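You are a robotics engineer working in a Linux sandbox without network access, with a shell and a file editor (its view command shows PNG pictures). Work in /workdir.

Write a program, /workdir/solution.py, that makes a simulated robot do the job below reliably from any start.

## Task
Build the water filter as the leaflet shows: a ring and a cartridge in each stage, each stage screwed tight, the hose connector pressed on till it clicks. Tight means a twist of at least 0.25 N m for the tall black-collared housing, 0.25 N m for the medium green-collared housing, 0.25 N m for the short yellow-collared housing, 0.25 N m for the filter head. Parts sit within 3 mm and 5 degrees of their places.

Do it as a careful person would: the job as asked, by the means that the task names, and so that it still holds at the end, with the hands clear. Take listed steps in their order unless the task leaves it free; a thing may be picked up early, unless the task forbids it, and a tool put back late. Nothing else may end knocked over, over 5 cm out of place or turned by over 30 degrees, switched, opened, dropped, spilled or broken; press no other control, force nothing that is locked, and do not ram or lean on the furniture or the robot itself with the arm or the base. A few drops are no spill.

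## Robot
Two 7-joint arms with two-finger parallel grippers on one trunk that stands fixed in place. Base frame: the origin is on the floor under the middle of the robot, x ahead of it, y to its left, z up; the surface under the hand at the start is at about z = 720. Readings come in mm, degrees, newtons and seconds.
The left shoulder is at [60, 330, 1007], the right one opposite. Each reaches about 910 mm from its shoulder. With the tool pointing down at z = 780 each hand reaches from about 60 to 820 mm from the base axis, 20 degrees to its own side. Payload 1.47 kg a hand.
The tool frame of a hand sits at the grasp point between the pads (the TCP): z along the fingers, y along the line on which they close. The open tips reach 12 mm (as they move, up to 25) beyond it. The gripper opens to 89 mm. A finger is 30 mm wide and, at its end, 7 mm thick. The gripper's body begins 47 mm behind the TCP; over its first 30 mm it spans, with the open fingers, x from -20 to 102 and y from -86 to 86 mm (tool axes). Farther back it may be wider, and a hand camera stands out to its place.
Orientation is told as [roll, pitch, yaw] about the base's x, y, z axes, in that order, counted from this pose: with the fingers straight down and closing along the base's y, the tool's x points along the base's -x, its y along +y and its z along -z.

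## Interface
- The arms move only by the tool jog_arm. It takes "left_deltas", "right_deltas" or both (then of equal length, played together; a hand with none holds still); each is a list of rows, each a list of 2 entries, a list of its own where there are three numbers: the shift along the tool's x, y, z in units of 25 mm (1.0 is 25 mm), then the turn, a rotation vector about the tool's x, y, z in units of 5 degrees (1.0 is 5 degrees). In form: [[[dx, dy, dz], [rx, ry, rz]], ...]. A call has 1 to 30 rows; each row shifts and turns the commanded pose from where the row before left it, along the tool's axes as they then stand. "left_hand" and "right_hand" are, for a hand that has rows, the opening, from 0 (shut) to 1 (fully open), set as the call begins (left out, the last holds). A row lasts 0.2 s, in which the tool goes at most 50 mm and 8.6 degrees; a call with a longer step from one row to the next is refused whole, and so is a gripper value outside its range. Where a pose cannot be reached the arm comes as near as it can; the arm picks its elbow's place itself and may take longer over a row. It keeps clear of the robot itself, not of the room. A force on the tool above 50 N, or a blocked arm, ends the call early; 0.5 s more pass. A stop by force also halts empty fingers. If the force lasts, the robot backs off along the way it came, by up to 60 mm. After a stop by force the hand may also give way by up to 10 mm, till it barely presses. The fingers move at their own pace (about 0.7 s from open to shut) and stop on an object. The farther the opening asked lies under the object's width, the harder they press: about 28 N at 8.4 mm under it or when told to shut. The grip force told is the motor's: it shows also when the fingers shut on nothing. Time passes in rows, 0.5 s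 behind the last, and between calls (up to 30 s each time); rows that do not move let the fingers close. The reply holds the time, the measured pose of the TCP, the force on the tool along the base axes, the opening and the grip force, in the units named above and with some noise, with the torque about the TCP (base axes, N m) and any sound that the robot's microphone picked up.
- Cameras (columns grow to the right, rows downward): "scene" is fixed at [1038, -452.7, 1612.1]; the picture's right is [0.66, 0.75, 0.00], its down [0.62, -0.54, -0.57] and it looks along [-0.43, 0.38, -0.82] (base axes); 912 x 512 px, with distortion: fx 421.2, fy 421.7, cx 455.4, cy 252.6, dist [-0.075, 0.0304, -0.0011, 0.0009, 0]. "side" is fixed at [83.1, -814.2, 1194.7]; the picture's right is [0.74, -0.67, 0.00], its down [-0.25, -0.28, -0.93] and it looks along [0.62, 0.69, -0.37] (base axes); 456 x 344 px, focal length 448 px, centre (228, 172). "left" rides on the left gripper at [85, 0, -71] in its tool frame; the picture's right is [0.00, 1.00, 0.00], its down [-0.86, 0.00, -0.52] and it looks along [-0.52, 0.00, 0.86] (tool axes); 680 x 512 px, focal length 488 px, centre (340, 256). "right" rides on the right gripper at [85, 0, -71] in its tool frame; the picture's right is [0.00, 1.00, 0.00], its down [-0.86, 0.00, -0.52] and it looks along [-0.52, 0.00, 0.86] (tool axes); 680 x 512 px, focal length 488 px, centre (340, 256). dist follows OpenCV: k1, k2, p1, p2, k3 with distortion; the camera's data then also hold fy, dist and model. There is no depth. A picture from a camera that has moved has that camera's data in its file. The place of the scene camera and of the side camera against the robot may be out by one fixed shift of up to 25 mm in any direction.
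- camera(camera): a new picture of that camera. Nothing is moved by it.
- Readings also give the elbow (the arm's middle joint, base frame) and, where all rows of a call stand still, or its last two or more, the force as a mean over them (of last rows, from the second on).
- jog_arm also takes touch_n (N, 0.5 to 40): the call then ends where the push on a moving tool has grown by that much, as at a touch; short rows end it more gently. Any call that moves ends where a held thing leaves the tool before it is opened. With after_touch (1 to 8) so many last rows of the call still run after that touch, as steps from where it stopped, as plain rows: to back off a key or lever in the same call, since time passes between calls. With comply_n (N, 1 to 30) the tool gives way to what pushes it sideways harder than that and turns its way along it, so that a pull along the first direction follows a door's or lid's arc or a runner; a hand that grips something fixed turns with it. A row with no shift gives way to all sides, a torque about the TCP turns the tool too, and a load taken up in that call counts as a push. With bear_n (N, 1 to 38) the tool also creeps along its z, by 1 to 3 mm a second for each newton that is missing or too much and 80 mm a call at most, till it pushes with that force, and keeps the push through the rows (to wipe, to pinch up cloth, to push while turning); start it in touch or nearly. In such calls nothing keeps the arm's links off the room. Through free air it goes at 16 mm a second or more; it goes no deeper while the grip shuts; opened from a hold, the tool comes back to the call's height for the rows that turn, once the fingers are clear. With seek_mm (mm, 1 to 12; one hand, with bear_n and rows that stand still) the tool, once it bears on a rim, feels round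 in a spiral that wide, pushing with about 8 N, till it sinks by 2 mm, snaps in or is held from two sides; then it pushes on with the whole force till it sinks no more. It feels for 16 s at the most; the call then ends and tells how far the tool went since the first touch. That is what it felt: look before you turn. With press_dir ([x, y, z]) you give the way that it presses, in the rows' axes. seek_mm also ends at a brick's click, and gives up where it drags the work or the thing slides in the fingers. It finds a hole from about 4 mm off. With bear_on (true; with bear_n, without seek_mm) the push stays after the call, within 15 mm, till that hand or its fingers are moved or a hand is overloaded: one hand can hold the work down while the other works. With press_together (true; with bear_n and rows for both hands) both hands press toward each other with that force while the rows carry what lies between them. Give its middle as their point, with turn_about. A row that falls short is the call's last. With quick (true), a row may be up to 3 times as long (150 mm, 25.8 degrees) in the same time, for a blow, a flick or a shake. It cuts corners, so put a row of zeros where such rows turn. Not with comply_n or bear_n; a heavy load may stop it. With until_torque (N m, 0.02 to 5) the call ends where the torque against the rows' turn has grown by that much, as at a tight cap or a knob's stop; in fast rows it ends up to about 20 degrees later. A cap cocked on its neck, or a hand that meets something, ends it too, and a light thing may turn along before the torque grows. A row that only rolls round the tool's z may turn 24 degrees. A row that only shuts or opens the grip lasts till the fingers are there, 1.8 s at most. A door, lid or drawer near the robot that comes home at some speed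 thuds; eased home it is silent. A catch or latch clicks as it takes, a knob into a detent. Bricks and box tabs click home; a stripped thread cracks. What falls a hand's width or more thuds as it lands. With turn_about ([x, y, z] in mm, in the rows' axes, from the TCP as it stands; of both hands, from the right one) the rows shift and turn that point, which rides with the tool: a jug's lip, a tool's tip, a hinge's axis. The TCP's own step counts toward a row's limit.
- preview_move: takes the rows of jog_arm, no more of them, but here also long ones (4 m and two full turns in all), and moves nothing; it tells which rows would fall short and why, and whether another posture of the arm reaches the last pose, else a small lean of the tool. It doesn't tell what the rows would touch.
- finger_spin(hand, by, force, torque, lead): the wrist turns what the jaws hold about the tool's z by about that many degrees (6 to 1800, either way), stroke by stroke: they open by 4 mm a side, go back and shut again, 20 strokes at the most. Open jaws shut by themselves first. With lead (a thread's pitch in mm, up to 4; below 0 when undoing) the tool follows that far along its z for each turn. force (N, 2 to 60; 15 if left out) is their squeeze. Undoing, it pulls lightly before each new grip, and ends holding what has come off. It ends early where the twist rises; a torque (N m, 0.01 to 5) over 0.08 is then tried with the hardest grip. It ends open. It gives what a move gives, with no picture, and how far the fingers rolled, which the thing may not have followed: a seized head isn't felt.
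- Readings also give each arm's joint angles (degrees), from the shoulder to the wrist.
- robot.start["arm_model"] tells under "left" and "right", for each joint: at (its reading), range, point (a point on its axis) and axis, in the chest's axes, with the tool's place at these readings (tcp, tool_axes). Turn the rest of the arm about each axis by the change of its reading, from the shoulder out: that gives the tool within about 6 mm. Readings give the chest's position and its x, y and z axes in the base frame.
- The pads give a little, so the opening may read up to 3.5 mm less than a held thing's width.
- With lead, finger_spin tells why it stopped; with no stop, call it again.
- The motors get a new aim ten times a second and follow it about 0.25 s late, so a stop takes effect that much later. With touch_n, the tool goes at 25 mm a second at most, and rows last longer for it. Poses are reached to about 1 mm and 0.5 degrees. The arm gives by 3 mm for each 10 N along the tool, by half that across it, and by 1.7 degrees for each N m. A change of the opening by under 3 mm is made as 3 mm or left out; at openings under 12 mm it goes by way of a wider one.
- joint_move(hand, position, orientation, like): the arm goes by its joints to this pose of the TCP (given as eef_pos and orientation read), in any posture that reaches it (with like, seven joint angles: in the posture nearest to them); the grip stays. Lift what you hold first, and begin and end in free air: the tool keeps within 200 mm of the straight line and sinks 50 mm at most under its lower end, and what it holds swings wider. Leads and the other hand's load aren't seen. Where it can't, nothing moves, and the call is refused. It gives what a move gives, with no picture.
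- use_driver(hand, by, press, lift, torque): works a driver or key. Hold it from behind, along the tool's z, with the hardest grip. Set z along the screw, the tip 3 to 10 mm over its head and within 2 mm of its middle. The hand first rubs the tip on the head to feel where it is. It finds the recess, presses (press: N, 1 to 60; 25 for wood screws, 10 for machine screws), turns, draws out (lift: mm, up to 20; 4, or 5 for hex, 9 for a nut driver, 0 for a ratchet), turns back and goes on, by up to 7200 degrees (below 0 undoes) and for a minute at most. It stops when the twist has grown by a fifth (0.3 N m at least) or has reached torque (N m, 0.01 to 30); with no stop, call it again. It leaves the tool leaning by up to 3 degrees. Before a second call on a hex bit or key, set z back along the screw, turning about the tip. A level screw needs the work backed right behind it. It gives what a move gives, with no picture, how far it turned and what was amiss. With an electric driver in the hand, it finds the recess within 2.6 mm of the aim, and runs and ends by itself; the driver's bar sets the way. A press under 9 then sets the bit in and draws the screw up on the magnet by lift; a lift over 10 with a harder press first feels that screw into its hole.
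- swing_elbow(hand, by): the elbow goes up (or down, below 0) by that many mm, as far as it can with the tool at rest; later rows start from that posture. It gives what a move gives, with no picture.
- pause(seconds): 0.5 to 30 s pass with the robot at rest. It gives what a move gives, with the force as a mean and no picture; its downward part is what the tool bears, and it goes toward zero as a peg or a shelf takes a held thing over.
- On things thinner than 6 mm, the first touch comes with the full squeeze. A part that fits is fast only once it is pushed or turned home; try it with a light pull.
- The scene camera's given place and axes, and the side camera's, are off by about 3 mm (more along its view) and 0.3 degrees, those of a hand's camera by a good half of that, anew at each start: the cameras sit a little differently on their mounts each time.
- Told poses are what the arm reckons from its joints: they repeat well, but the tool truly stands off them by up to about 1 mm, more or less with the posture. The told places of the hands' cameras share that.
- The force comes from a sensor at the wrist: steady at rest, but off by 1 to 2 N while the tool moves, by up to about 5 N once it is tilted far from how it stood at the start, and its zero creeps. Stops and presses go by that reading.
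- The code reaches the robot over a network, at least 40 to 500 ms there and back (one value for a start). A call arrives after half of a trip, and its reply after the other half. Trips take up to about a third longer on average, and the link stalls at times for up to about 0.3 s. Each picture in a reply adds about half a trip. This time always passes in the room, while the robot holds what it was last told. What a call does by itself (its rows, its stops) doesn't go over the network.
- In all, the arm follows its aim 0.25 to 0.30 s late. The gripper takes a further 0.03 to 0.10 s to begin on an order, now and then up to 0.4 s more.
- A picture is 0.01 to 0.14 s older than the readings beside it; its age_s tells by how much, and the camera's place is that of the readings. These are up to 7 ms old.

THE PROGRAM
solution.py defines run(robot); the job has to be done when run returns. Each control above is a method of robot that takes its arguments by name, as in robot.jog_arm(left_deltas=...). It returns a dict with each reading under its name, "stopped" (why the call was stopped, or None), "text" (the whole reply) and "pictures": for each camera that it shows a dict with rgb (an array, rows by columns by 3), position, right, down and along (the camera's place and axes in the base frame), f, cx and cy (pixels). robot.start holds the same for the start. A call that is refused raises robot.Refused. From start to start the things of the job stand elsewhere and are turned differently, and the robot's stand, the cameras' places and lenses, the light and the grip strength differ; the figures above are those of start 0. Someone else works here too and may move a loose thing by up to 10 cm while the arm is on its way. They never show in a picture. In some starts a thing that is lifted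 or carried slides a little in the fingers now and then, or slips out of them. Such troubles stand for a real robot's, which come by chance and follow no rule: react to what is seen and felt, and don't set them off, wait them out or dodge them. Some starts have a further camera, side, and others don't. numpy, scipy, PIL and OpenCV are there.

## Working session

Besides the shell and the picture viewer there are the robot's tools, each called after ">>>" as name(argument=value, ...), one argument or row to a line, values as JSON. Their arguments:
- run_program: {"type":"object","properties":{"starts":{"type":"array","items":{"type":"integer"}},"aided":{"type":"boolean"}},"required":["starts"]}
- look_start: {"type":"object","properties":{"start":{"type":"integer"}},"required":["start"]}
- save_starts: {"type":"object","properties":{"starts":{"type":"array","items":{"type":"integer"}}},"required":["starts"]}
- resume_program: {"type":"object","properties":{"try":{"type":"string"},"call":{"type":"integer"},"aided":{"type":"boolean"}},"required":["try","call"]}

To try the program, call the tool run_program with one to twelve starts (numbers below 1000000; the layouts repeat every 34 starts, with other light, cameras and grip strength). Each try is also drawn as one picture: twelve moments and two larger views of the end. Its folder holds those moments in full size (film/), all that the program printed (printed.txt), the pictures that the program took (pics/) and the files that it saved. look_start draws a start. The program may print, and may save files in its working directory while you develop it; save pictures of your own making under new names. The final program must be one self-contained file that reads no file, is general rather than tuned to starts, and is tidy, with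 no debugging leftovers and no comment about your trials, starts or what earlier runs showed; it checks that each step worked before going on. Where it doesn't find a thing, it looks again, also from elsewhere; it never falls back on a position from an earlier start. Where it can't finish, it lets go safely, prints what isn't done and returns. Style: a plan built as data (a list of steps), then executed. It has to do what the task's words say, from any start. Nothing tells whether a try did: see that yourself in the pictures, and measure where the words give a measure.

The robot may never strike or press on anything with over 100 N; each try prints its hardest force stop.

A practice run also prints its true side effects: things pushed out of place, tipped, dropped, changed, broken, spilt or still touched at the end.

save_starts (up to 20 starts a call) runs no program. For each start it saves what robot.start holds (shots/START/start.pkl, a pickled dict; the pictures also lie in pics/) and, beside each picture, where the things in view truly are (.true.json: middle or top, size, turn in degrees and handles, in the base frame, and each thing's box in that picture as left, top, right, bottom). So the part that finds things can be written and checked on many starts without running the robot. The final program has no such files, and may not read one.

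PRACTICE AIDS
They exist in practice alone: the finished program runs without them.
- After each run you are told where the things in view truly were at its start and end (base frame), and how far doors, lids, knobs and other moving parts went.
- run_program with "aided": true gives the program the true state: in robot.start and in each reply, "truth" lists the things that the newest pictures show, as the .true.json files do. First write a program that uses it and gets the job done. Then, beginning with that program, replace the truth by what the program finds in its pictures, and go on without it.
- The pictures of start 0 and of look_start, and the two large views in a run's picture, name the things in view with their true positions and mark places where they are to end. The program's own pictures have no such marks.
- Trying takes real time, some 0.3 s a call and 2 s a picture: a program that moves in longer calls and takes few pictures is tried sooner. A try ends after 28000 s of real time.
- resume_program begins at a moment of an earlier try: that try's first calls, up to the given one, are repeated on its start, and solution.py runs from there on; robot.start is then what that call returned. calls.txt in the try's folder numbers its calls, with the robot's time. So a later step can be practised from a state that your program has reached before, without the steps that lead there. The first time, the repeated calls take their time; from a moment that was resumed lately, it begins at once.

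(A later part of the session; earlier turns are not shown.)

```bash
cd /workdir; ls -la . dev tmp runs; wc -l dev/*.py
```

```text
.:
total 52
drwxr-xr-x  8 agent agent  4096 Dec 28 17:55 .
drwxr-xr-x 22 root  root   4096 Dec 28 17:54 ..
drwxr-xr-x  2 agent agent  4096 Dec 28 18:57 dev
drwxr-xr-x  2 agent agent  4096 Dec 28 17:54 pics
drwxr-xr-x 24 agent agent  4096 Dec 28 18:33 runs
drwxr-xr-x 42 agent agent  4096 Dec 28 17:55 shots
-rw-r--r--  1 agent agent 12757 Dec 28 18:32 solution.py
drwxr-xr-x  3 agent agent  4096 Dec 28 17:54 start0
drwxr-xr-x  2 agent agent  4096 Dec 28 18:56 tmp

dev:
total 100
drwxr-xr-x 2 agent agent  4096 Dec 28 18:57 .
drwxr-xr-x 8 agent agent  4096 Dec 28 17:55 ..
-rw-r--r-- 1 agent agent  1951 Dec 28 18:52 a_base.py
-rw-r--r-- 1 agent agent  8405 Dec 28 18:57 b_parts.py
-rw-r--r-- 1 agent agent 16034 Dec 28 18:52 c_vision.py
-rw-r--r-- 1 agent agent  7994 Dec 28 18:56 d_arm.py
-rw-r--r-- 1 agent agent   886 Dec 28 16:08 dbg.py
-rw-r--r-- 1 agent agent  1319 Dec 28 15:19 e1.py
-rw-r--r-- 1 agent agent  2377 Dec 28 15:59 e2.py
-rw-r--r-- 1 agent agent  2968 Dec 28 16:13 e3.py
-rw-r--r-- 1 agent agent  2680 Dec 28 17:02 e4.py
-rw-r--r-- 1 agent agent  1120 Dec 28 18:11 e5.py
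-rw-r--r-- 1 agent agent  2171 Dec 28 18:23 e6.py
-rw-r--r-- 1 agent agent  2059 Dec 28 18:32 e7.py
-rw-r--r-- 1 agent agent 12238 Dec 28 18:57 e_room.py
-rw-r--r-- 1 agent agent  1654 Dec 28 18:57 f_hands.py
-rw-r--r-- 1 agent agent  2141 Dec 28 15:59 lib0.py

runs:
total 96
drwxr-xr-x 24 agent agent 4096 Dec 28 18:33 .
drwxr-xr-x  8 agent agent 4096 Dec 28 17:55 ..
drwxr-xr-x  2 agent agent 4096 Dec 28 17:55 003_start0
drwxr-xr-x  2 agent agent 4096 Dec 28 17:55 004_start32
drwxr-xr-x  2 agent agent 4096 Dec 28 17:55 005_start32
drwxr-xr-x  2 agent agent 4096 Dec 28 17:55 006_start32
drwxr-xr-x  2 agent agent 4096 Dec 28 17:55 007_start16
drwxr-xr-x  2 agent agent 4096 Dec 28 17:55 008_start16
drwxr-xr-x  2 agent agent 4096 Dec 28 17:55 009_start16
drwxr-xr-x  2 agent agent 4096 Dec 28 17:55 010_start16
drwxr-xr-x  4 agent agent 4096 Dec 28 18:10 011_start16
drwxr-xr-x  4 agent agent 4096 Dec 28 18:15 012_start16
drwxr-xr-x  4 agent agent 4096 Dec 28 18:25 013_start13
drwxr-xr-x  4 agent agent 4096 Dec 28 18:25 013_start17
drwxr-xr-x  4 agent agent 4096 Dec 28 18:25 013_start18
drwxr-xr-x  4 agent agent 4096 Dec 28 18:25 013_start2
drwxr-xr-x  4 agent agent 4096 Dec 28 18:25 013_start26
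drwxr-xr-x  4 agent agent 4096 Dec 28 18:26 013_start31
drwxr-xr-x  4 agent agent 4096 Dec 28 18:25 013_start4
drwxr-xr-x  4 agent agent 4096 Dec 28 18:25 013_start8
drwxr-xr-x  4 agent agent 4096 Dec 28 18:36 014_start16
drwxr-xr-x  4 agent agent 4096 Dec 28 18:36 014_start20
drwxr-xr-x  4 agent agent 4096 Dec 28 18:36 014_start5
drwxr-xr-x  4 agent agent 4096 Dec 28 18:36 014_start6

tmp:
total 5620
drwxr-xr-x 2 agent agent    4096 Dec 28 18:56 .
drwxr-xr-x 8 agent agent    4096 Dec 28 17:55 ..
-rw-r--r-- 1 agent agent    1203 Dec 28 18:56 a.py
-rw-r--r-- 1 agent agent    1137 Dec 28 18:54 b.py
-rw-r--r-- 1 agent agent    3886 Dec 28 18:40 ba.py
-rw-r--r-- 1 agent agent   18220 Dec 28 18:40 cal.pkl
-rw-r--r-- 1 agent agent    1727 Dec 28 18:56 lib.py
-rw-r--r-- 1 agent agent 1795737 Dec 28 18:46 m.png
-rw-r--r-- 1 agent agent  226032 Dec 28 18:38 m0.png
-rw-r--r-- 1 agent agent 1775959 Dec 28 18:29 m13.png
-rw-r--r-- 1 agent agent 1882666 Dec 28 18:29 m2.png
-rw-r--r-- 1 agent agent     617 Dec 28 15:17 mont.py
-rw-r--r-- 1 agent agent     562 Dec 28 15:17 sum.py
-rw-r--r-- 1 agent agent     701 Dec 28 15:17 sum2.py
-rw-r--r-- 1 agent agent    1575 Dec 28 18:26 vz.py
-rw-r--r-- 1 agent agent    1203 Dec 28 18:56 w.py
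housing wall is a 12-gon (52.8 flats, 54.5 corners). torque readings chatter +-0.3 near seat -> average many. seat stiffens over ~10deg (1080..1089deg from engagement); .75Nm no crack; foot slips ~.35-.6Nm unless pressed
wall grip (flats or corners) chatters and can kick; NECK grip (42.4) + pressing down 8mm(12N) is quiet (sd .01)
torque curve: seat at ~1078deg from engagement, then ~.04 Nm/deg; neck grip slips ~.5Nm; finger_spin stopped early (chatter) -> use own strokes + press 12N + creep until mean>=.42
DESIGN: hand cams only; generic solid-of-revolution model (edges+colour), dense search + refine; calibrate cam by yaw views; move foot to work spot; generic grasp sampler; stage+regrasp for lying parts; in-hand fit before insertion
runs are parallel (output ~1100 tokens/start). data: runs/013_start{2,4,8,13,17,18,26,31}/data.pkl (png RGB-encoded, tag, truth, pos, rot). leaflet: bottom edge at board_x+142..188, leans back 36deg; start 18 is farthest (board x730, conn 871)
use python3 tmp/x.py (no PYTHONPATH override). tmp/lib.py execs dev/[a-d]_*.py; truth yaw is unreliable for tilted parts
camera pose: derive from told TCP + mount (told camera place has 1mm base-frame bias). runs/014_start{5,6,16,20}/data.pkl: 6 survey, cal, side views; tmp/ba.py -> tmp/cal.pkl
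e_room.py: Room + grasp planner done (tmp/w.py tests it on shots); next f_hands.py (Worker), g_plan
   75 dev/a_base.py
  202 dev/b_parts.py
  318 dev/c_vision.py
  191 dev/d_arm.py
   12 dev/dbg.py
   18 dev/e1.py
   41 dev/e2.py
   45 dev/e3.py
   44 dev/e4.py
   23 dev/e5.py
   36 dev/e6.py
   35 dev/e7.py
  250 dev/e_room.py
   42 dev/f_hands.py
   42 dev/lib0.py
 1374 total
```

```bash
cd /workdir; cat dev/a_base.py dev/b_parts.py
```

```text
"""Builds the water filter of the leaflet with two arms and their hand cameras.

Lengths are in mm, angles in degrees, forces in N and torques in N m.
"""
from dataclasses import dataclass, field, replace
from functools import cached_property, lru_cache
from itertools import islice, product

import cv2
import numpy as np
from scipy.ndimage import maximum_filter
from scipy.optimize import linear_sum_assignment
from scipy.spatial.transform import Rotation

# ---------------------------------------------------------------- geometry

UP = np.array([0.0, 0.0, 1.0])
FINGERS_DOWN = np.diag([-1.0, 1.0, -1.0])
TABLE = 720.0


class Trouble(Exception):
    """A step did not work out."""


def unit(v):
    v = np.asarray(v, float)
    return v / np.maximum(np.linalg.norm(v, axis=-1, keepdims=True), 1e-9)


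def length(v):
    return float(np.linalg.norm(v))


def turn(axis, degrees):
    return Rotation.from_rotvec(unit(axis) * degrees, degrees=True).as_matrix()


def rotvec(matrix):
    return Rotation.from_matrix(matrix).as_rotvec(degrees=True)


def angle(a, b):
    return float(np.degrees(np.arccos(np.clip(unit(a) @ unit(b), -1, 1))))


def across(axis):
    """Two unit vectors at right angles to the axis and to each other."""
    u = unit(np.cross([0.0, 1.0, 0.0] if abs(axis[2]) > 0.7 else UP, axis))
    return u, np.cross(axis, u)


def swing(a, b):
    """The shortest rotation that takes direction a to direction b."""
    axis = np.cross(a, b)
    return turn(axis if length(axis) > 1e-6 else across(a)[0], angle(a, b))


def heading(degrees):
    return np.array([np.cos(np.radians(degrees)), np.sin(np.radians(degrees)), 0.0])


def bearing(v):
    return float(np.degrees(np.arctan2(v[1], v[0])))


def at_height(point, z):
    return np.array([point[0], point[1], z], float)


def downward(yaw):
    """Tool axes with the fingers straight down; the camera looks toward heading(yaw)."""
    return turn(UP, yaw) @ FINGERS_DOWN


# ------------------------------------------------------------------- parts


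@dataclass(frozen=True, eq=False)
class Shape:
    """A solid of revolution.

    tubes: (bottom, top, bore radius, radius, colour) of each section.
    edges: (radius, height) of each circular edge.
    hold: the height of the finger tips and their opening when it is held from above.
    """

    name: str
    tubes: tuple
    edges: tuple = ()
    hold: tuple = ()

    @cached_property
    def sizes(self):
        return np.array([tube[:4] for tube in self.tubes], float)

    @property
    def height(self):
        return self.sizes[:, 1].max()

    @property
    def radius(self):
        return self.sizes[:, 3].max()

    @property
    def colour(self):
        """The colour that tells it from its surroundings."""
        return next((tube[4] for tube in self.tubes if tube[4] != "white"), "white")

    @cached_property
    def rims(self):
        """Points on the circular edges."""
        return np.vstack([circle(r, z, int(9 * np.sqrt(r))) for r, z in self.edges])

    @cached_property
    def skin(self):
        """Points on the faces, with the normal and the colour at each."""
        points, normals, colours = [], [], []
        for bottom, top, bore, radius, colour in self.tubes:
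            spots = [(radius, z, 0) for z in np.arange(bottom + 3, top - 2, 8)]
            if radius - bore > 3.5:
                spots += [((bore + radius) / 2, bottom, -1), ((bore + radius) / 2, top, 1)]
            for r, z, facing in spots:
                points.append(circle(r, z, 14))
                normals.append(circle(1 - abs(facing), facing, 14))
                colours += [colour] * 14
        return np.vstack(points), np.vstack(normals), np.array(colours)

    @cached_property
    def hull(self):
        """Points all over its outside."""
        return np.vstack([circle(radius, z, 24) for bottom, top, _, radius in self.sizes
                          for z in np.linspace(bottom, top, 2 + int((top - bottom) / 12))])

    def outline(self, eye):
        """Points on the edges and the silhouette as seen from the eye, with their directions."""
        points, directions = [self.rims], [unit(np.cross(UP, self.rims))]
        distance = np.hypot(*eye[:2])
        for bottom, top, _, radius, _ in self.tubes:
            heights = np.arange(bottom + 2, top - 1, 3)
            for side in (-1, 1) if distance > radius else ():
                toward = bearing(eye) + side * np.degrees(np.arccos(radius / distance))
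                points.append(radius * heading(toward) + np.outer(heights, UP))
                directions.append(np.outer(np.ones_like(heights), UP))
        return np.vstack(points), np.vstack(directions)

    def hides(self, points, eye):
        """Which of the points this solid hides from the eye."""
        solid = self.sizes + [0.6, -0.6, 0.6, -0.6]
        rays = eye - points + 1e-6
        ends = (solid[:, :2] - points[:, 2, None, None]) / rays[:, 2, None, None]
        enter, leave = np.clip(ends.min(2), 0, 1), np.clip(ends.max(2), 0, 1)
        a, b, c = ((u[:, :2] * v[:, :2]).sum(1)[:, None]
                   for u, v in ((rays, rays), (rays, points), (points, points)))
        squares = [(a * t + 2 * b) * t + c for t in (np.clip(-b / a, enter, leave), enter, leave)]
        return ((leave > enter) & (squares[0] < solid[:, 3] ** 2)
                & (np.maximum(*squares[1:]) > solid[:, 2] ** 2)).any(1)

    def topped(self, other, height):
        """This solid with another one set on its axis."""
        tubes = tuple((low + height, high + height, *rest) for low, high, *rest in other.tubes)
        edges = tuple((r, z + height) for r, z in other.edges)
        return replace(self, tubes=self.tubes + tubes, edges=self.edges + edges)


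@dataclass(frozen=True, eq=False)
class Part:
    """A shape at a place: the middle of its bottom and the direction to its top."""

    shape: Shape
    base: np.ndarray
    axis: np.ndarray = field(default_factory=UP.copy)
    score: float = 0.0

    @cached_property
    def frame(self):
        return np.column_stack([*across(self.axis), self.axis])

    def at(self, height):
        return self.base + height * self.axis

    @property
    def centre(self):
        return self.at(self.shape.height / 2)

    @property
    def top(self):
        return self.at(self.shape.height)

    @property
    def tilt(self):
        return angle(self.axis, UP)

    @property
    def lowest(self):
        return self.outside(self.shape.hull)[:, 2].min() if self.tilt > 5 else self.base[2]

    def inside(self, points):
        return (points - self.base) @ self.frame

    def outside(self, points):
        return points @ self.frame.T + self.base

    def gap(self, points):
        """How far the nearest of the points is from this part; below zero inside it."""
        local, sizes = self.inside(points), self.shape.sizes
        out = np.hypot(local[:, :1], local[:, 1:2]) - sizes[:, 3]
        off = np.maximum(sizes[:, 0] - local[:, 2:], local[:, 2:] - sizes[:, 1])
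        return np.where((out > 0) & (off > 0), np.hypot(out, off), np.maximum(out, off)).min()

    def moved(self, pos, rot):
        """This part, given in a frame with that pose, in the outer frame."""
        return replace(self, base=pos + rot @ self.base, axis=rot @ self.axis)

    def seen_from(self, pos, rot):
        return self.moved(-rot.T @ pos, rot.T)


def resting(shape, axis, floor):
    """A part over the origin with its lowest point at the floor's height."""
    part = Part(shape, -axis * shape.height / 2, axis)
    return replace(part, base=part.base + UP * (floor - part.lowest))


def circle(radius, height, count):
    angles = np.linspace(0, 2 * np.pi, count, endpoint=False)
    return np.column_stack([radius * np.cos(angles), radius * np.sin(angles), np.full(count, height)])


def neck(top):
    """The tubes and edges of a threaded neck with its socket."""
    return (((top - 13, top - 8, 4.8, 21.2, "white"), (top - 8, top, 16.6, 21.2, "white")),
            ((17.4, top + 0.1), (20.2, top + 0.1), (21.2, top - 2), (16.6, top - 1.1),
             (16.6, top - 8), (4.8, top - 8), (21.2, top - 13), (27.5, top - 13)))


def housing(name, height, colour):
    tubes, edges = neck(height)
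    return Shape(name, ((0, 14, 21.3, 27, colour), (14, height - 16.6, 24, 26.8, "clear"),
                        (height - 16.6, height - 13, 4.8, 27.5, "white"), *tubes),
                 ((21.3, 0), (27, 0), (26.7, 14), (27.5, height - 16.6), *edges),
                 (height - 11.8, 42.4))


def cartridge(name, height, colour):
    return Shape(name, ((0, 4, 4.8, 16, "white"), (4, height - 4, 4.8, 15.7, colour),
                        (height - 4, height, 4.8, 16, "white")),
                 tuple((r, z) for r, inset in ((4.8, 0), (15.9, 0.9), (15.9, 4))
                       for z in (inset, height - inset)),
                 (height - 10.5, 32.0))


FOOT = Shape("foot", ((13, 14, 36, 64, "plate"), (14, 18, 0, 34, "white"),
                      (24, 52, 0, 27.5, "white"), *neck(65)[0]),
             ((34, 14), (34, 18), (27.5, 24), *neck(65)[1]), (53.2, 42.4))
TALL = housing("tall housing", 67, "black")
MEDIUM = housing("medium housing", 59, "green")
SHORT = housing("short housing", 51, "yellow")
CARBON = cartridge("carbon cartridge", 48, "black")
ZEOLITE = cartridge("zeolite cartridge", 40, "moss")
FELT = cartridge("felt cartridge", 32, "ochre")
MESH = cartridge("mesh cartridge", 20, "steel")
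RING = Shape("ring", ((0, 4, 22, 27.3, "red"),),
             ((22, 1.2), (27.3, 1.2), (22, 3), (27.3, 3)), (0.0, 10.8))
HEAD = Shape("head", ((0, 14, 21.3, 27, "blue"), (14, 24, 0, 26.6, "blue"), (28, 46, 4.3, 8, "blue")),
             ((21.3, 0), (27, 0), (26.6, 24), (8, 29), (8, 44.4), (4.3, 46)), (14.8, 53.2))
CONNECTOR = Shape("connector", ((0, 20, 8, 13.7, "orange"), (20, 33, 0, 12.5, "grey"),
                                (33, 46, 4.5, 7, "grey")),
                  ((8, 0), (13.8, 0), (13.5, 20.2), (12.5, 32), (7, 34), (7, 46), (4.5, 46)),
                  (35.0, 14.0))
# How far below the top of a neck lie its shoulder, its socket's floor, and a collar put on or screwed home.
SHOULDER, SOCKET, THREAD_START, THREAD_END = 13.0, 8.0, 4.0, 10.0
PITCH = 2.0
CARTRIDGES = (CARBON, ZEOLITE, FELT, MESH)
KIT = (FOOT, TALL, MEDIUM, SHORT, HEAD, CONNECTOR, *CARTRIDGES, *[RING] * 4)
```

```bash
cd /workdir; cat dev/c_vision.py
```

```text
# ------------------------------------------------------------------ vision

CAMERA_MOUNT = np.array([85.0, 0.0, -71.0])
# Ranges of hue, saturation and brightness, the last as a share of the picture's bright level.
COLOURS = {
    "white": ((-60, 300), (0.0, 0.3), (0.33, 9.0)),
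    "plate": ((-60, 300), (0.0, 0.2), (0.33, 9.0)),
    "black": ((-60, 300), (0.0, 1.0), (0.0, 0.27)),
    "grey": ((-60, 300), (0.0, 0.33), (0.15, 0.8)),
    "steel": ((-60, 300), (0.0, 0.45), (0.22, 0.7)),
    "moss": ((48, 170), (0.05, 0.45), (0.15, 0.55)),
    "ochre": ((30, 58), (0.42, 1.0), (0.15, 0.8)),
    "yellow": ((35, 85), (0.55, 1.0), (0.15, 9.0)),
    "green": ((105, 170), (0.2, 1.0), (0.15, 0.8)),
    "blue": ((195, 245), (0.45, 1.0), (0.1, 9.0)),
    "orange": ((10, 32), (0.66, 1.0), (0.2, 9.0)),
    "red": ((-15, 11), (0.5, 1.0), (0.2, 9.0)),
}
FREE, UPRIGHT, LEVEL = np.ones(5), np.array([1.0, 1, 1, 0, 0]), np.array([1.0, 1, 0, 0, 0])
UNSHIFTED = np.zeros((1, 3))


def blur(image, sigma):
    return cv2.GaussianBlur(image, (0, 0), sigma)


def sample(image, pixels):
    return cv2.remap(image, np.asarray(pixels, np.float32), None, cv2.INTER_LINEAR)


def doubled(normals):
    """Unit vectors at twice the angle, which are the same for opposite normals."""
    x, y = normals.T
    return np.stack([x * x - y * y, 2 * x * y], -1)


def thinned(items, count):
    return items[::int(np.ceil(len(items) / count))]


def finger_boxes(opening):
    """Boxes round the two fingers in the tool frame, each as its lowest and highest corner."""
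    tip, inner = tip_reach(opening), opening / 2
    return [np.sort([[-width, side * inner, -50], [width, side * (inner + thickness), tip - back]], 0)
            for side in (-1, 1) for width, thickness, back in ((15, 8, 0), (16, 14, 20))]


class Picture:
    """A picture of a hand camera, with the hand's pose at that moment."""

    def __init__(self, data, pos, rot, opening, error):
        self.data, self.pos, self.rot, self.opening = data, pos, rot, opening
        self.middle = np.array([data["cx"], data["cy"]]) - 0.5
        self.masks = {}
        self.mount(error)

    def mount(self, error):
        """Places the camera, given how far it is shifted and turned on the hand."""
        self.eye = self.pos + self.rot @ (CAMERA_MOUNT + error[:3])
        axes = np.array([self.data[name] for name in ("right", "down", "along")])
        self.axes = axes @ turn(self.rot @ error[3:], length(error[3:])).T

    @cached_property
    def edges(self):
        """How much of an edge each pixel is, whatever its contrast, as a doubled normal."""
        image = blur(np.sqrt(self.data["rgb"] + np.float32(6)), 0.8)
        gx, gy = cv2.Sobel(image, -1, 1, 0) / 8, cv2.Sobel(image, -1, 0, 1) / 8
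        xx, yy, xy = (gx * gx).sum(2), (gy * gy).sum(2), (gx * gy).sum(2)
        size = np.sqrt(xx + yy) + 1e-4
        strength = 2 * np.tanh(size / (blur(size, 3) + 0.12) / 2)
        return np.dstack([xx - yy, 2 * xy]) * (strength / size ** 2)[..., None]

    @cached_property
    def soft_edges(self):
        return blur(self.edges, 1.6)

    @cached_property
    def hsv(self):
        image = blur(self.data["rgb"].astype(np.float32), 0.8)
        hsv = cv2.cvtColor(image / np.percentile(image[::8, ::8].max(2), 90), cv2.COLOR_RGB2HSV)
        hsv[..., 0] = (hsv[..., 0] + 60) % 360 - 60
        return hsv

    def mask(self, colour, margin=0):
        """Where the picture has that colour, or has it within so many pixels."""
        if (colour, margin) not in self.masks:
            low, high = np.transpose(COLOURS[colour])
            mask = cv2.inRange(self.hsv, low, high) // 255
            self.masks[colour, margin] = cv2.dilate(mask, np.ones((2 * margin + 1,) * 2))
        return self.masks[colour, margin]

    def project(self, points):
        rays = (points - self.eye) @ self.axes.T
        return self.middle + self.data["f"] * rays[..., :2] / np.maximum(rays[..., 2:], 1)

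    def read(self, image, points, shifts):
        """The image's values at the points, for each shift of them."""
        rays = (np.float32(self.axes @ (points - self.eye).T)[:, None]
                + np.float32(self.axes @ shifts.T)[..., None])
        columns, rows = rays[:2] * (self.data["f"] / rays[2]) + np.float32(self.middle)[:, None, None]
        return cv2.remap(image, columns, rows, cv2.INTER_NEAREST)

    def frames(self, points, margin=0.985):
        return (np.abs(self.project(points) / self.middle - 1) < margin).all(-1)

    def visible(self, part, local, others):
        """Which of a part's own points are in the frame with nothing known in front of them."""
        points = part.outside(local)
        shown = self.frames(points) & ~part.shape.hides(local, part.inside(self.eye))
        for other in others:
            shown &= ~other.shape.hides(other.inside(points), other.inside(self.eye))
        start, eye = (points - self.pos) @ self.rot, (self.eye - self.pos) @ self.rot
        for box in finger_boxes(self.opening):
            ends = (box[:, None] - start) / (eye - start + 1e-6)
            shown &= np.maximum(ends.min(0).max(1), 0) > ends.max(0).min(1)
        return shown

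    def outline(self, part, others=()):
        """Evenly spread visible edge points of a part, and the edges' normals in the picture."""
        local, directions = part.shape.outline(part.inside(self.eye))
        shown = self.visible(part, local, others)
        points, directions = part.outside(local[shown]), directions[shown] @ part.frame.T
        pixels = self.project(points)
        along = self.project(points + directions) - pixels
        kept = np.sort(np.unique(pixels // 3 @ [1, 1000], return_index=True)[1])
        return points[kept], unit(along[kept])[:, ::-1] * [1, -1]


class EdgeFit:
    """A part's edges in some pictures, and how well they fit as the part is nudged.

    A nudge is a shift along x, y and z, and a lean about the part's two cross axes.
    """

    STEP = 0.5

    def __init__(self, part, pictures, reach, others):
        self.part, self.pivot = part, part.at(0.7 * part.shape.height)
        self.lean = 2 / np.hypot(part.shape.height, part.shape.radius)
        self.scale = max(p.data["f"] / length(part.centre - p.eye) for p in pictures)
        count = int((1.5 * reach * self.scale + 3) / self.STEP)
        self.offsets = np.arange(-count, count + 1) * self.STEP
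        slopes, profiles = [np.zeros((0, 5))], [np.zeros((0, len(self.offsets)), np.float32)]
        for picture in pictures:
            points, normals = picture.outline(part, others)
            if len(points) < 10:
                continue
            pixels = picture.project(points)
            leans = [np.cross(axis, points - self.pivot) * self.lean for axis in part.frame.T[:2]]
            slopes.append(np.column_stack([((picture.project(points + move) - pixels) * normals).sum(1)
                                           for move in (*np.eye(3), *leans)]))
            edges = sample(picture.edges, pixels[:, None] + self.offsets[:, None] * normals[:, None])
            profiles.append(np.float32((edges * doubled(normals)[:, None]).sum(2)))
        self.slopes, self.profiles = np.vstack(slopes), np.vstack(profiles)

    def strengths(self, nudges, sigma=0.01):
        profiles = cv2.GaussianBlur(self.profiles, (0, 1), sigma / self.STEP)
        places = (nudges @ self.slopes.T - self.offsets[0]) / self.STEP + 0.5
        places = np.clip(places.astype(int), 0, len(self.offsets) - 1)
        return profiles[np.arange(len(profiles)), places].sum(1) / (len(profiles) + 40)

    def climb(self, nudge, freedom):
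        """The nearest best nudge: each point is drawn to the edge beside it."""
        pulls, slopes = np.maximum(self.profiles, 0) ** 3, self.slopes * freedom
        for _ in range(6):
            gaps = self.offsets - (self.slopes @ nudge)[:, None]
            weights = pulls * np.exp(-0.5 * (gaps / 1.3) ** 2)
            stiffness = (slopes.T * weights.sum(1)) @ slopes + 2 * np.eye(5)
            nudge = nudge + 1.5 * np.linalg.solve(stiffness, slopes.T @ (weights * gaps).sum(1))
        return nudge

    def best(self, freedom, reach):
        nudge, random = np.zeros(5), np.random.default_rng(0)
        while reach > 0.4:
            trials = nudge + np.vstack([np.zeros(5), random.normal(size=(400, 5)) * freedom * reach / 2])
            nudge = trials[self.strengths(trials, 0.2 * reach * self.scale).argmax()]
            reach /= 2
        nudge = self.climb(nudge, freedom)
        lean = np.degrees(self.part.frame[:, :2] @ nudge[3:] * self.lean)
        rot = turn(lean, length(lean))
        return Part(self.part.shape, self.pivot + nudge[:3] + rot @ (self.part.base - self.pivot),
                    rot @ self.part.axis, float(self.strengths(nudge[None])[0]))


def colour_match(part, pictures, shifts=UNSHIFTED, others=()):
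    """For each shift of the part, how well its colours agree with the pictures: 0.2 to 1."""
    points, normals, colours = part.shape.skin
    hits = {colour: [np.tile([0, 1], (len(shifts), 1))] for colour in COLOURS.keys() & set(colours)}
    for picture in pictures:
        facing = (unit(part.inside(picture.eye) - points) * normals).sum(1) > 0.3
        shown = facing & picture.visible(part, points, others)
        for colour in hits.keys() & set(colours[shown]):
            chosen = part.outside(thinned(points[shown & (colours == colour)], 20))
            hits[colour].append(picture.read(picture.mask(colour), chosen, shifts))
    shares = np.array([np.hstack(hit).mean(1) for hit in hits.values()])
    return 0.2 + 0.4 * (shares.min(0) + shares.mean(0))


def edge_match(part, pictures, shifts):
    """For each shift of the part, roughly how well its edges agree with the pictures."""
    total, count = np.zeros(len(shifts)), 40
    for picture in pictures:
        points, normals = picture.outline(part)
        if len(points) > 20:
            chosen = thinned(np.arange(len(points)), 90)
            edges = picture.read(picture.soft_edges, points[chosen], shifts).reshape(len(shifts), -1)
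            total += edges @ np.float32(doubled(normals[chosen]).ravel()) * len(points) / len(chosen)
            count += len(points)
    return total / count


def fit(part, pictures, freedom=FREE, reach=4.0, others=()):
    """The part, moved by up to about reach till its edges lie on those in the pictures."""
    for span in (reach, reach / 2, 0.4):
        edges = EdgeFit(part, pictures, span, others)
        if not len(edges.slopes):
            return replace(part, score=0.0)
        part = edges.best(freedom, span)
    return replace(part, score=part.score * float(colour_match(part, pictures, others=others)[0]))


def sweep(stances, pictures, area, count):
    """The likeliest places in an area for a part that rests in one of the stances."""
    step, tile, shape = 3.0, 24, stances[0].shape
    grid = np.stack(np.meshgrid(*(np.arange(*ends, step) for ends in area), [0], indexing="ij"), -1)[:, :, 0]
    scores = np.zeros((len(stances), *grid.shape[:2]))
    for i, j in product(range(0, grid.shape[0], tile), range(0, grid.shape[1], tile)):
        window = np.s_[i:i + tile, j:j + tile]
        middle = grid[window].mean((0, 1))
        shifts, centre = (grid[window] - middle).reshape(-1, 3), middle + stances[0].centre
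        views = [p for p in pictures if p.frames(centre, 1.1)]
        if not any(p.read(p.mask(shape.colour, 24), centre[None], shifts).any() for p in views):
            continue
        for stance, score in zip(stances, scores):
            part = replace(stance, base=stance.base + middle)
            match = edge_match(part, views, shifts) * colour_match(part, views, shifts)
            score[window] = match.reshape(score[window].shape)
    best = scores.max(0)
    peaks = np.argwhere((best == maximum_filter(best, 5)) & (best > 0.08))
    for i, j in peaks[np.argsort(-best[tuple(peaks.T)])[:count]]:
        stance = stances[scores[:, i, j].argmax()]
        yield replace(stance, base=stance.base + grid[i, j], score=best[i, j])


def stances(shape, lying):
    """The ways in which a shape may rest: on an end, or on its side."""
    if shape is FOOT:
        return [] if lying else [resting(shape, UP, TABLE)]
    if shape is RING:
        return [] if lying else [resting(shape, UP, TABLE + rise) for rise in (3, 10, 17)]
    if not lying:
        return [resting(shape, UP, TABLE + 5)]
    if shape in CARTRIDGES:
        return [resting(shape, heading(yaw), TABLE + 5) for yaw in range(0, 180, 18)]
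    return [resting(shape, axis, TABLE + 5) for axis in (-UP, *map(heading, range(0, 360, 18)))]


def fit_leaning(part, pictures, reach=4.0, others=()):
    """The best fit of a part that may lean well away from its guessed direction."""
    guesses = [turn(heading(yaw), 22) @ part.axis for yaw in range(0, 360, 60)]
    guesses = [part] + [Part(part.shape, part.top - axis * part.shape.height, axis) for axis in guesses]
    return max((fit(guess, pictures, FREE, reach, others) for guess in guesses), key=lambda p: p.score)


def assign(shapes, guesses):
    """The best choice among the guesses of one part for each shape, each at its own place."""
    places = []
    for part in sorted(guesses, key=lambda part: -part.score):
        place = next((place for place in places if length(part.centre - place[0].centre) < 24), None)
        if place is None:
            places.append([part])
        else:
            place.append(part)
    options = [[next((part for part in place if part.shape is shape), None) for place in places]
               for shape in shapes]
    scores = [[part.score if part else 0 for part in row] for row in options]
    return [options[i][j] for i, j in zip(*linear_sum_assignment(scores, maximize=True)) if options[i][j]]


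def identify(shapes, pictures, area, taken=()):
    """The parts of the given shapes that the pictures show in an area, away from those taken."""
    guesses, found = [], []
    for lying in (False, True):
        sure = [part.shape for part in found if part.score > 0.5]
        for shape in dict.fromkeys(shapes):
            if sure.count(shape) < shapes.count(shape) and stances(shape, lying):
                fits = [fit(guess, pictures, FREE, 6.0) for guess in
                        sweep(stances(shape, lying), pictures, area, 6 + 2 * shapes.count(shape))]
                fits.sort(key=lambda part: -part.score)
                guesses += fits + [fit_leaning(part, pictures) for part in fits[:2] if part.tilt > 5]
        found = assign(shapes, [part for part in guesses
                                if part.score > 0.22 and -14 < part.lowest - TABLE < 28
                                and all(other.gap(part.centre[None]) > 6 for other in taken)])
    return found


def mount_error(foot, pictures):
    """How a camera sits on its hand, from pictures of the standing foot taken from many sides."""
    error, spread = np.zeros(6), np.array([1.8] * 3 + [0.3] * 3 + [50] * 2)
    for reach in (5.0, 1.5):
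        rows, misses = [np.diag(1 / spread)], [-np.r_[error, 0, 0] / spread]
        for picture in pictures:
            seen = fit(fit(foot, [picture], LEVEL, reach), [picture], UPRIGHT, 1.0)
            ray = seen.top - picture.eye
            weight = (np.eye(3) - 0.85 * np.outer(unit(ray), unit(ray))) / 0.15 * (seen.score > 0.3)
            turns = np.cross(picture.rot.T, ray).T * np.radians(1)
            rows.append(weight @ np.hstack([picture.rot, turns, -np.eye(3)[:, :2]]))
            misses.append(weight @ (foot.top - seen.top))
        rows, misses = np.vstack(rows), np.concatenate(misses)
        change = np.linalg.lstsq(rows, misses, rcond=None)[0]
        error, foot = error + change[:6], replace(foot, base=foot.base + [*change[6:], 0])
        for picture in pictures:
            picture.mount(error)
    if np.abs(rows @ change - misses).max() > 6 or sum(row.any() for row in rows[8::3]) < 4:
        raise Trouble("the pictures of the foot do not agree")
    return error
```

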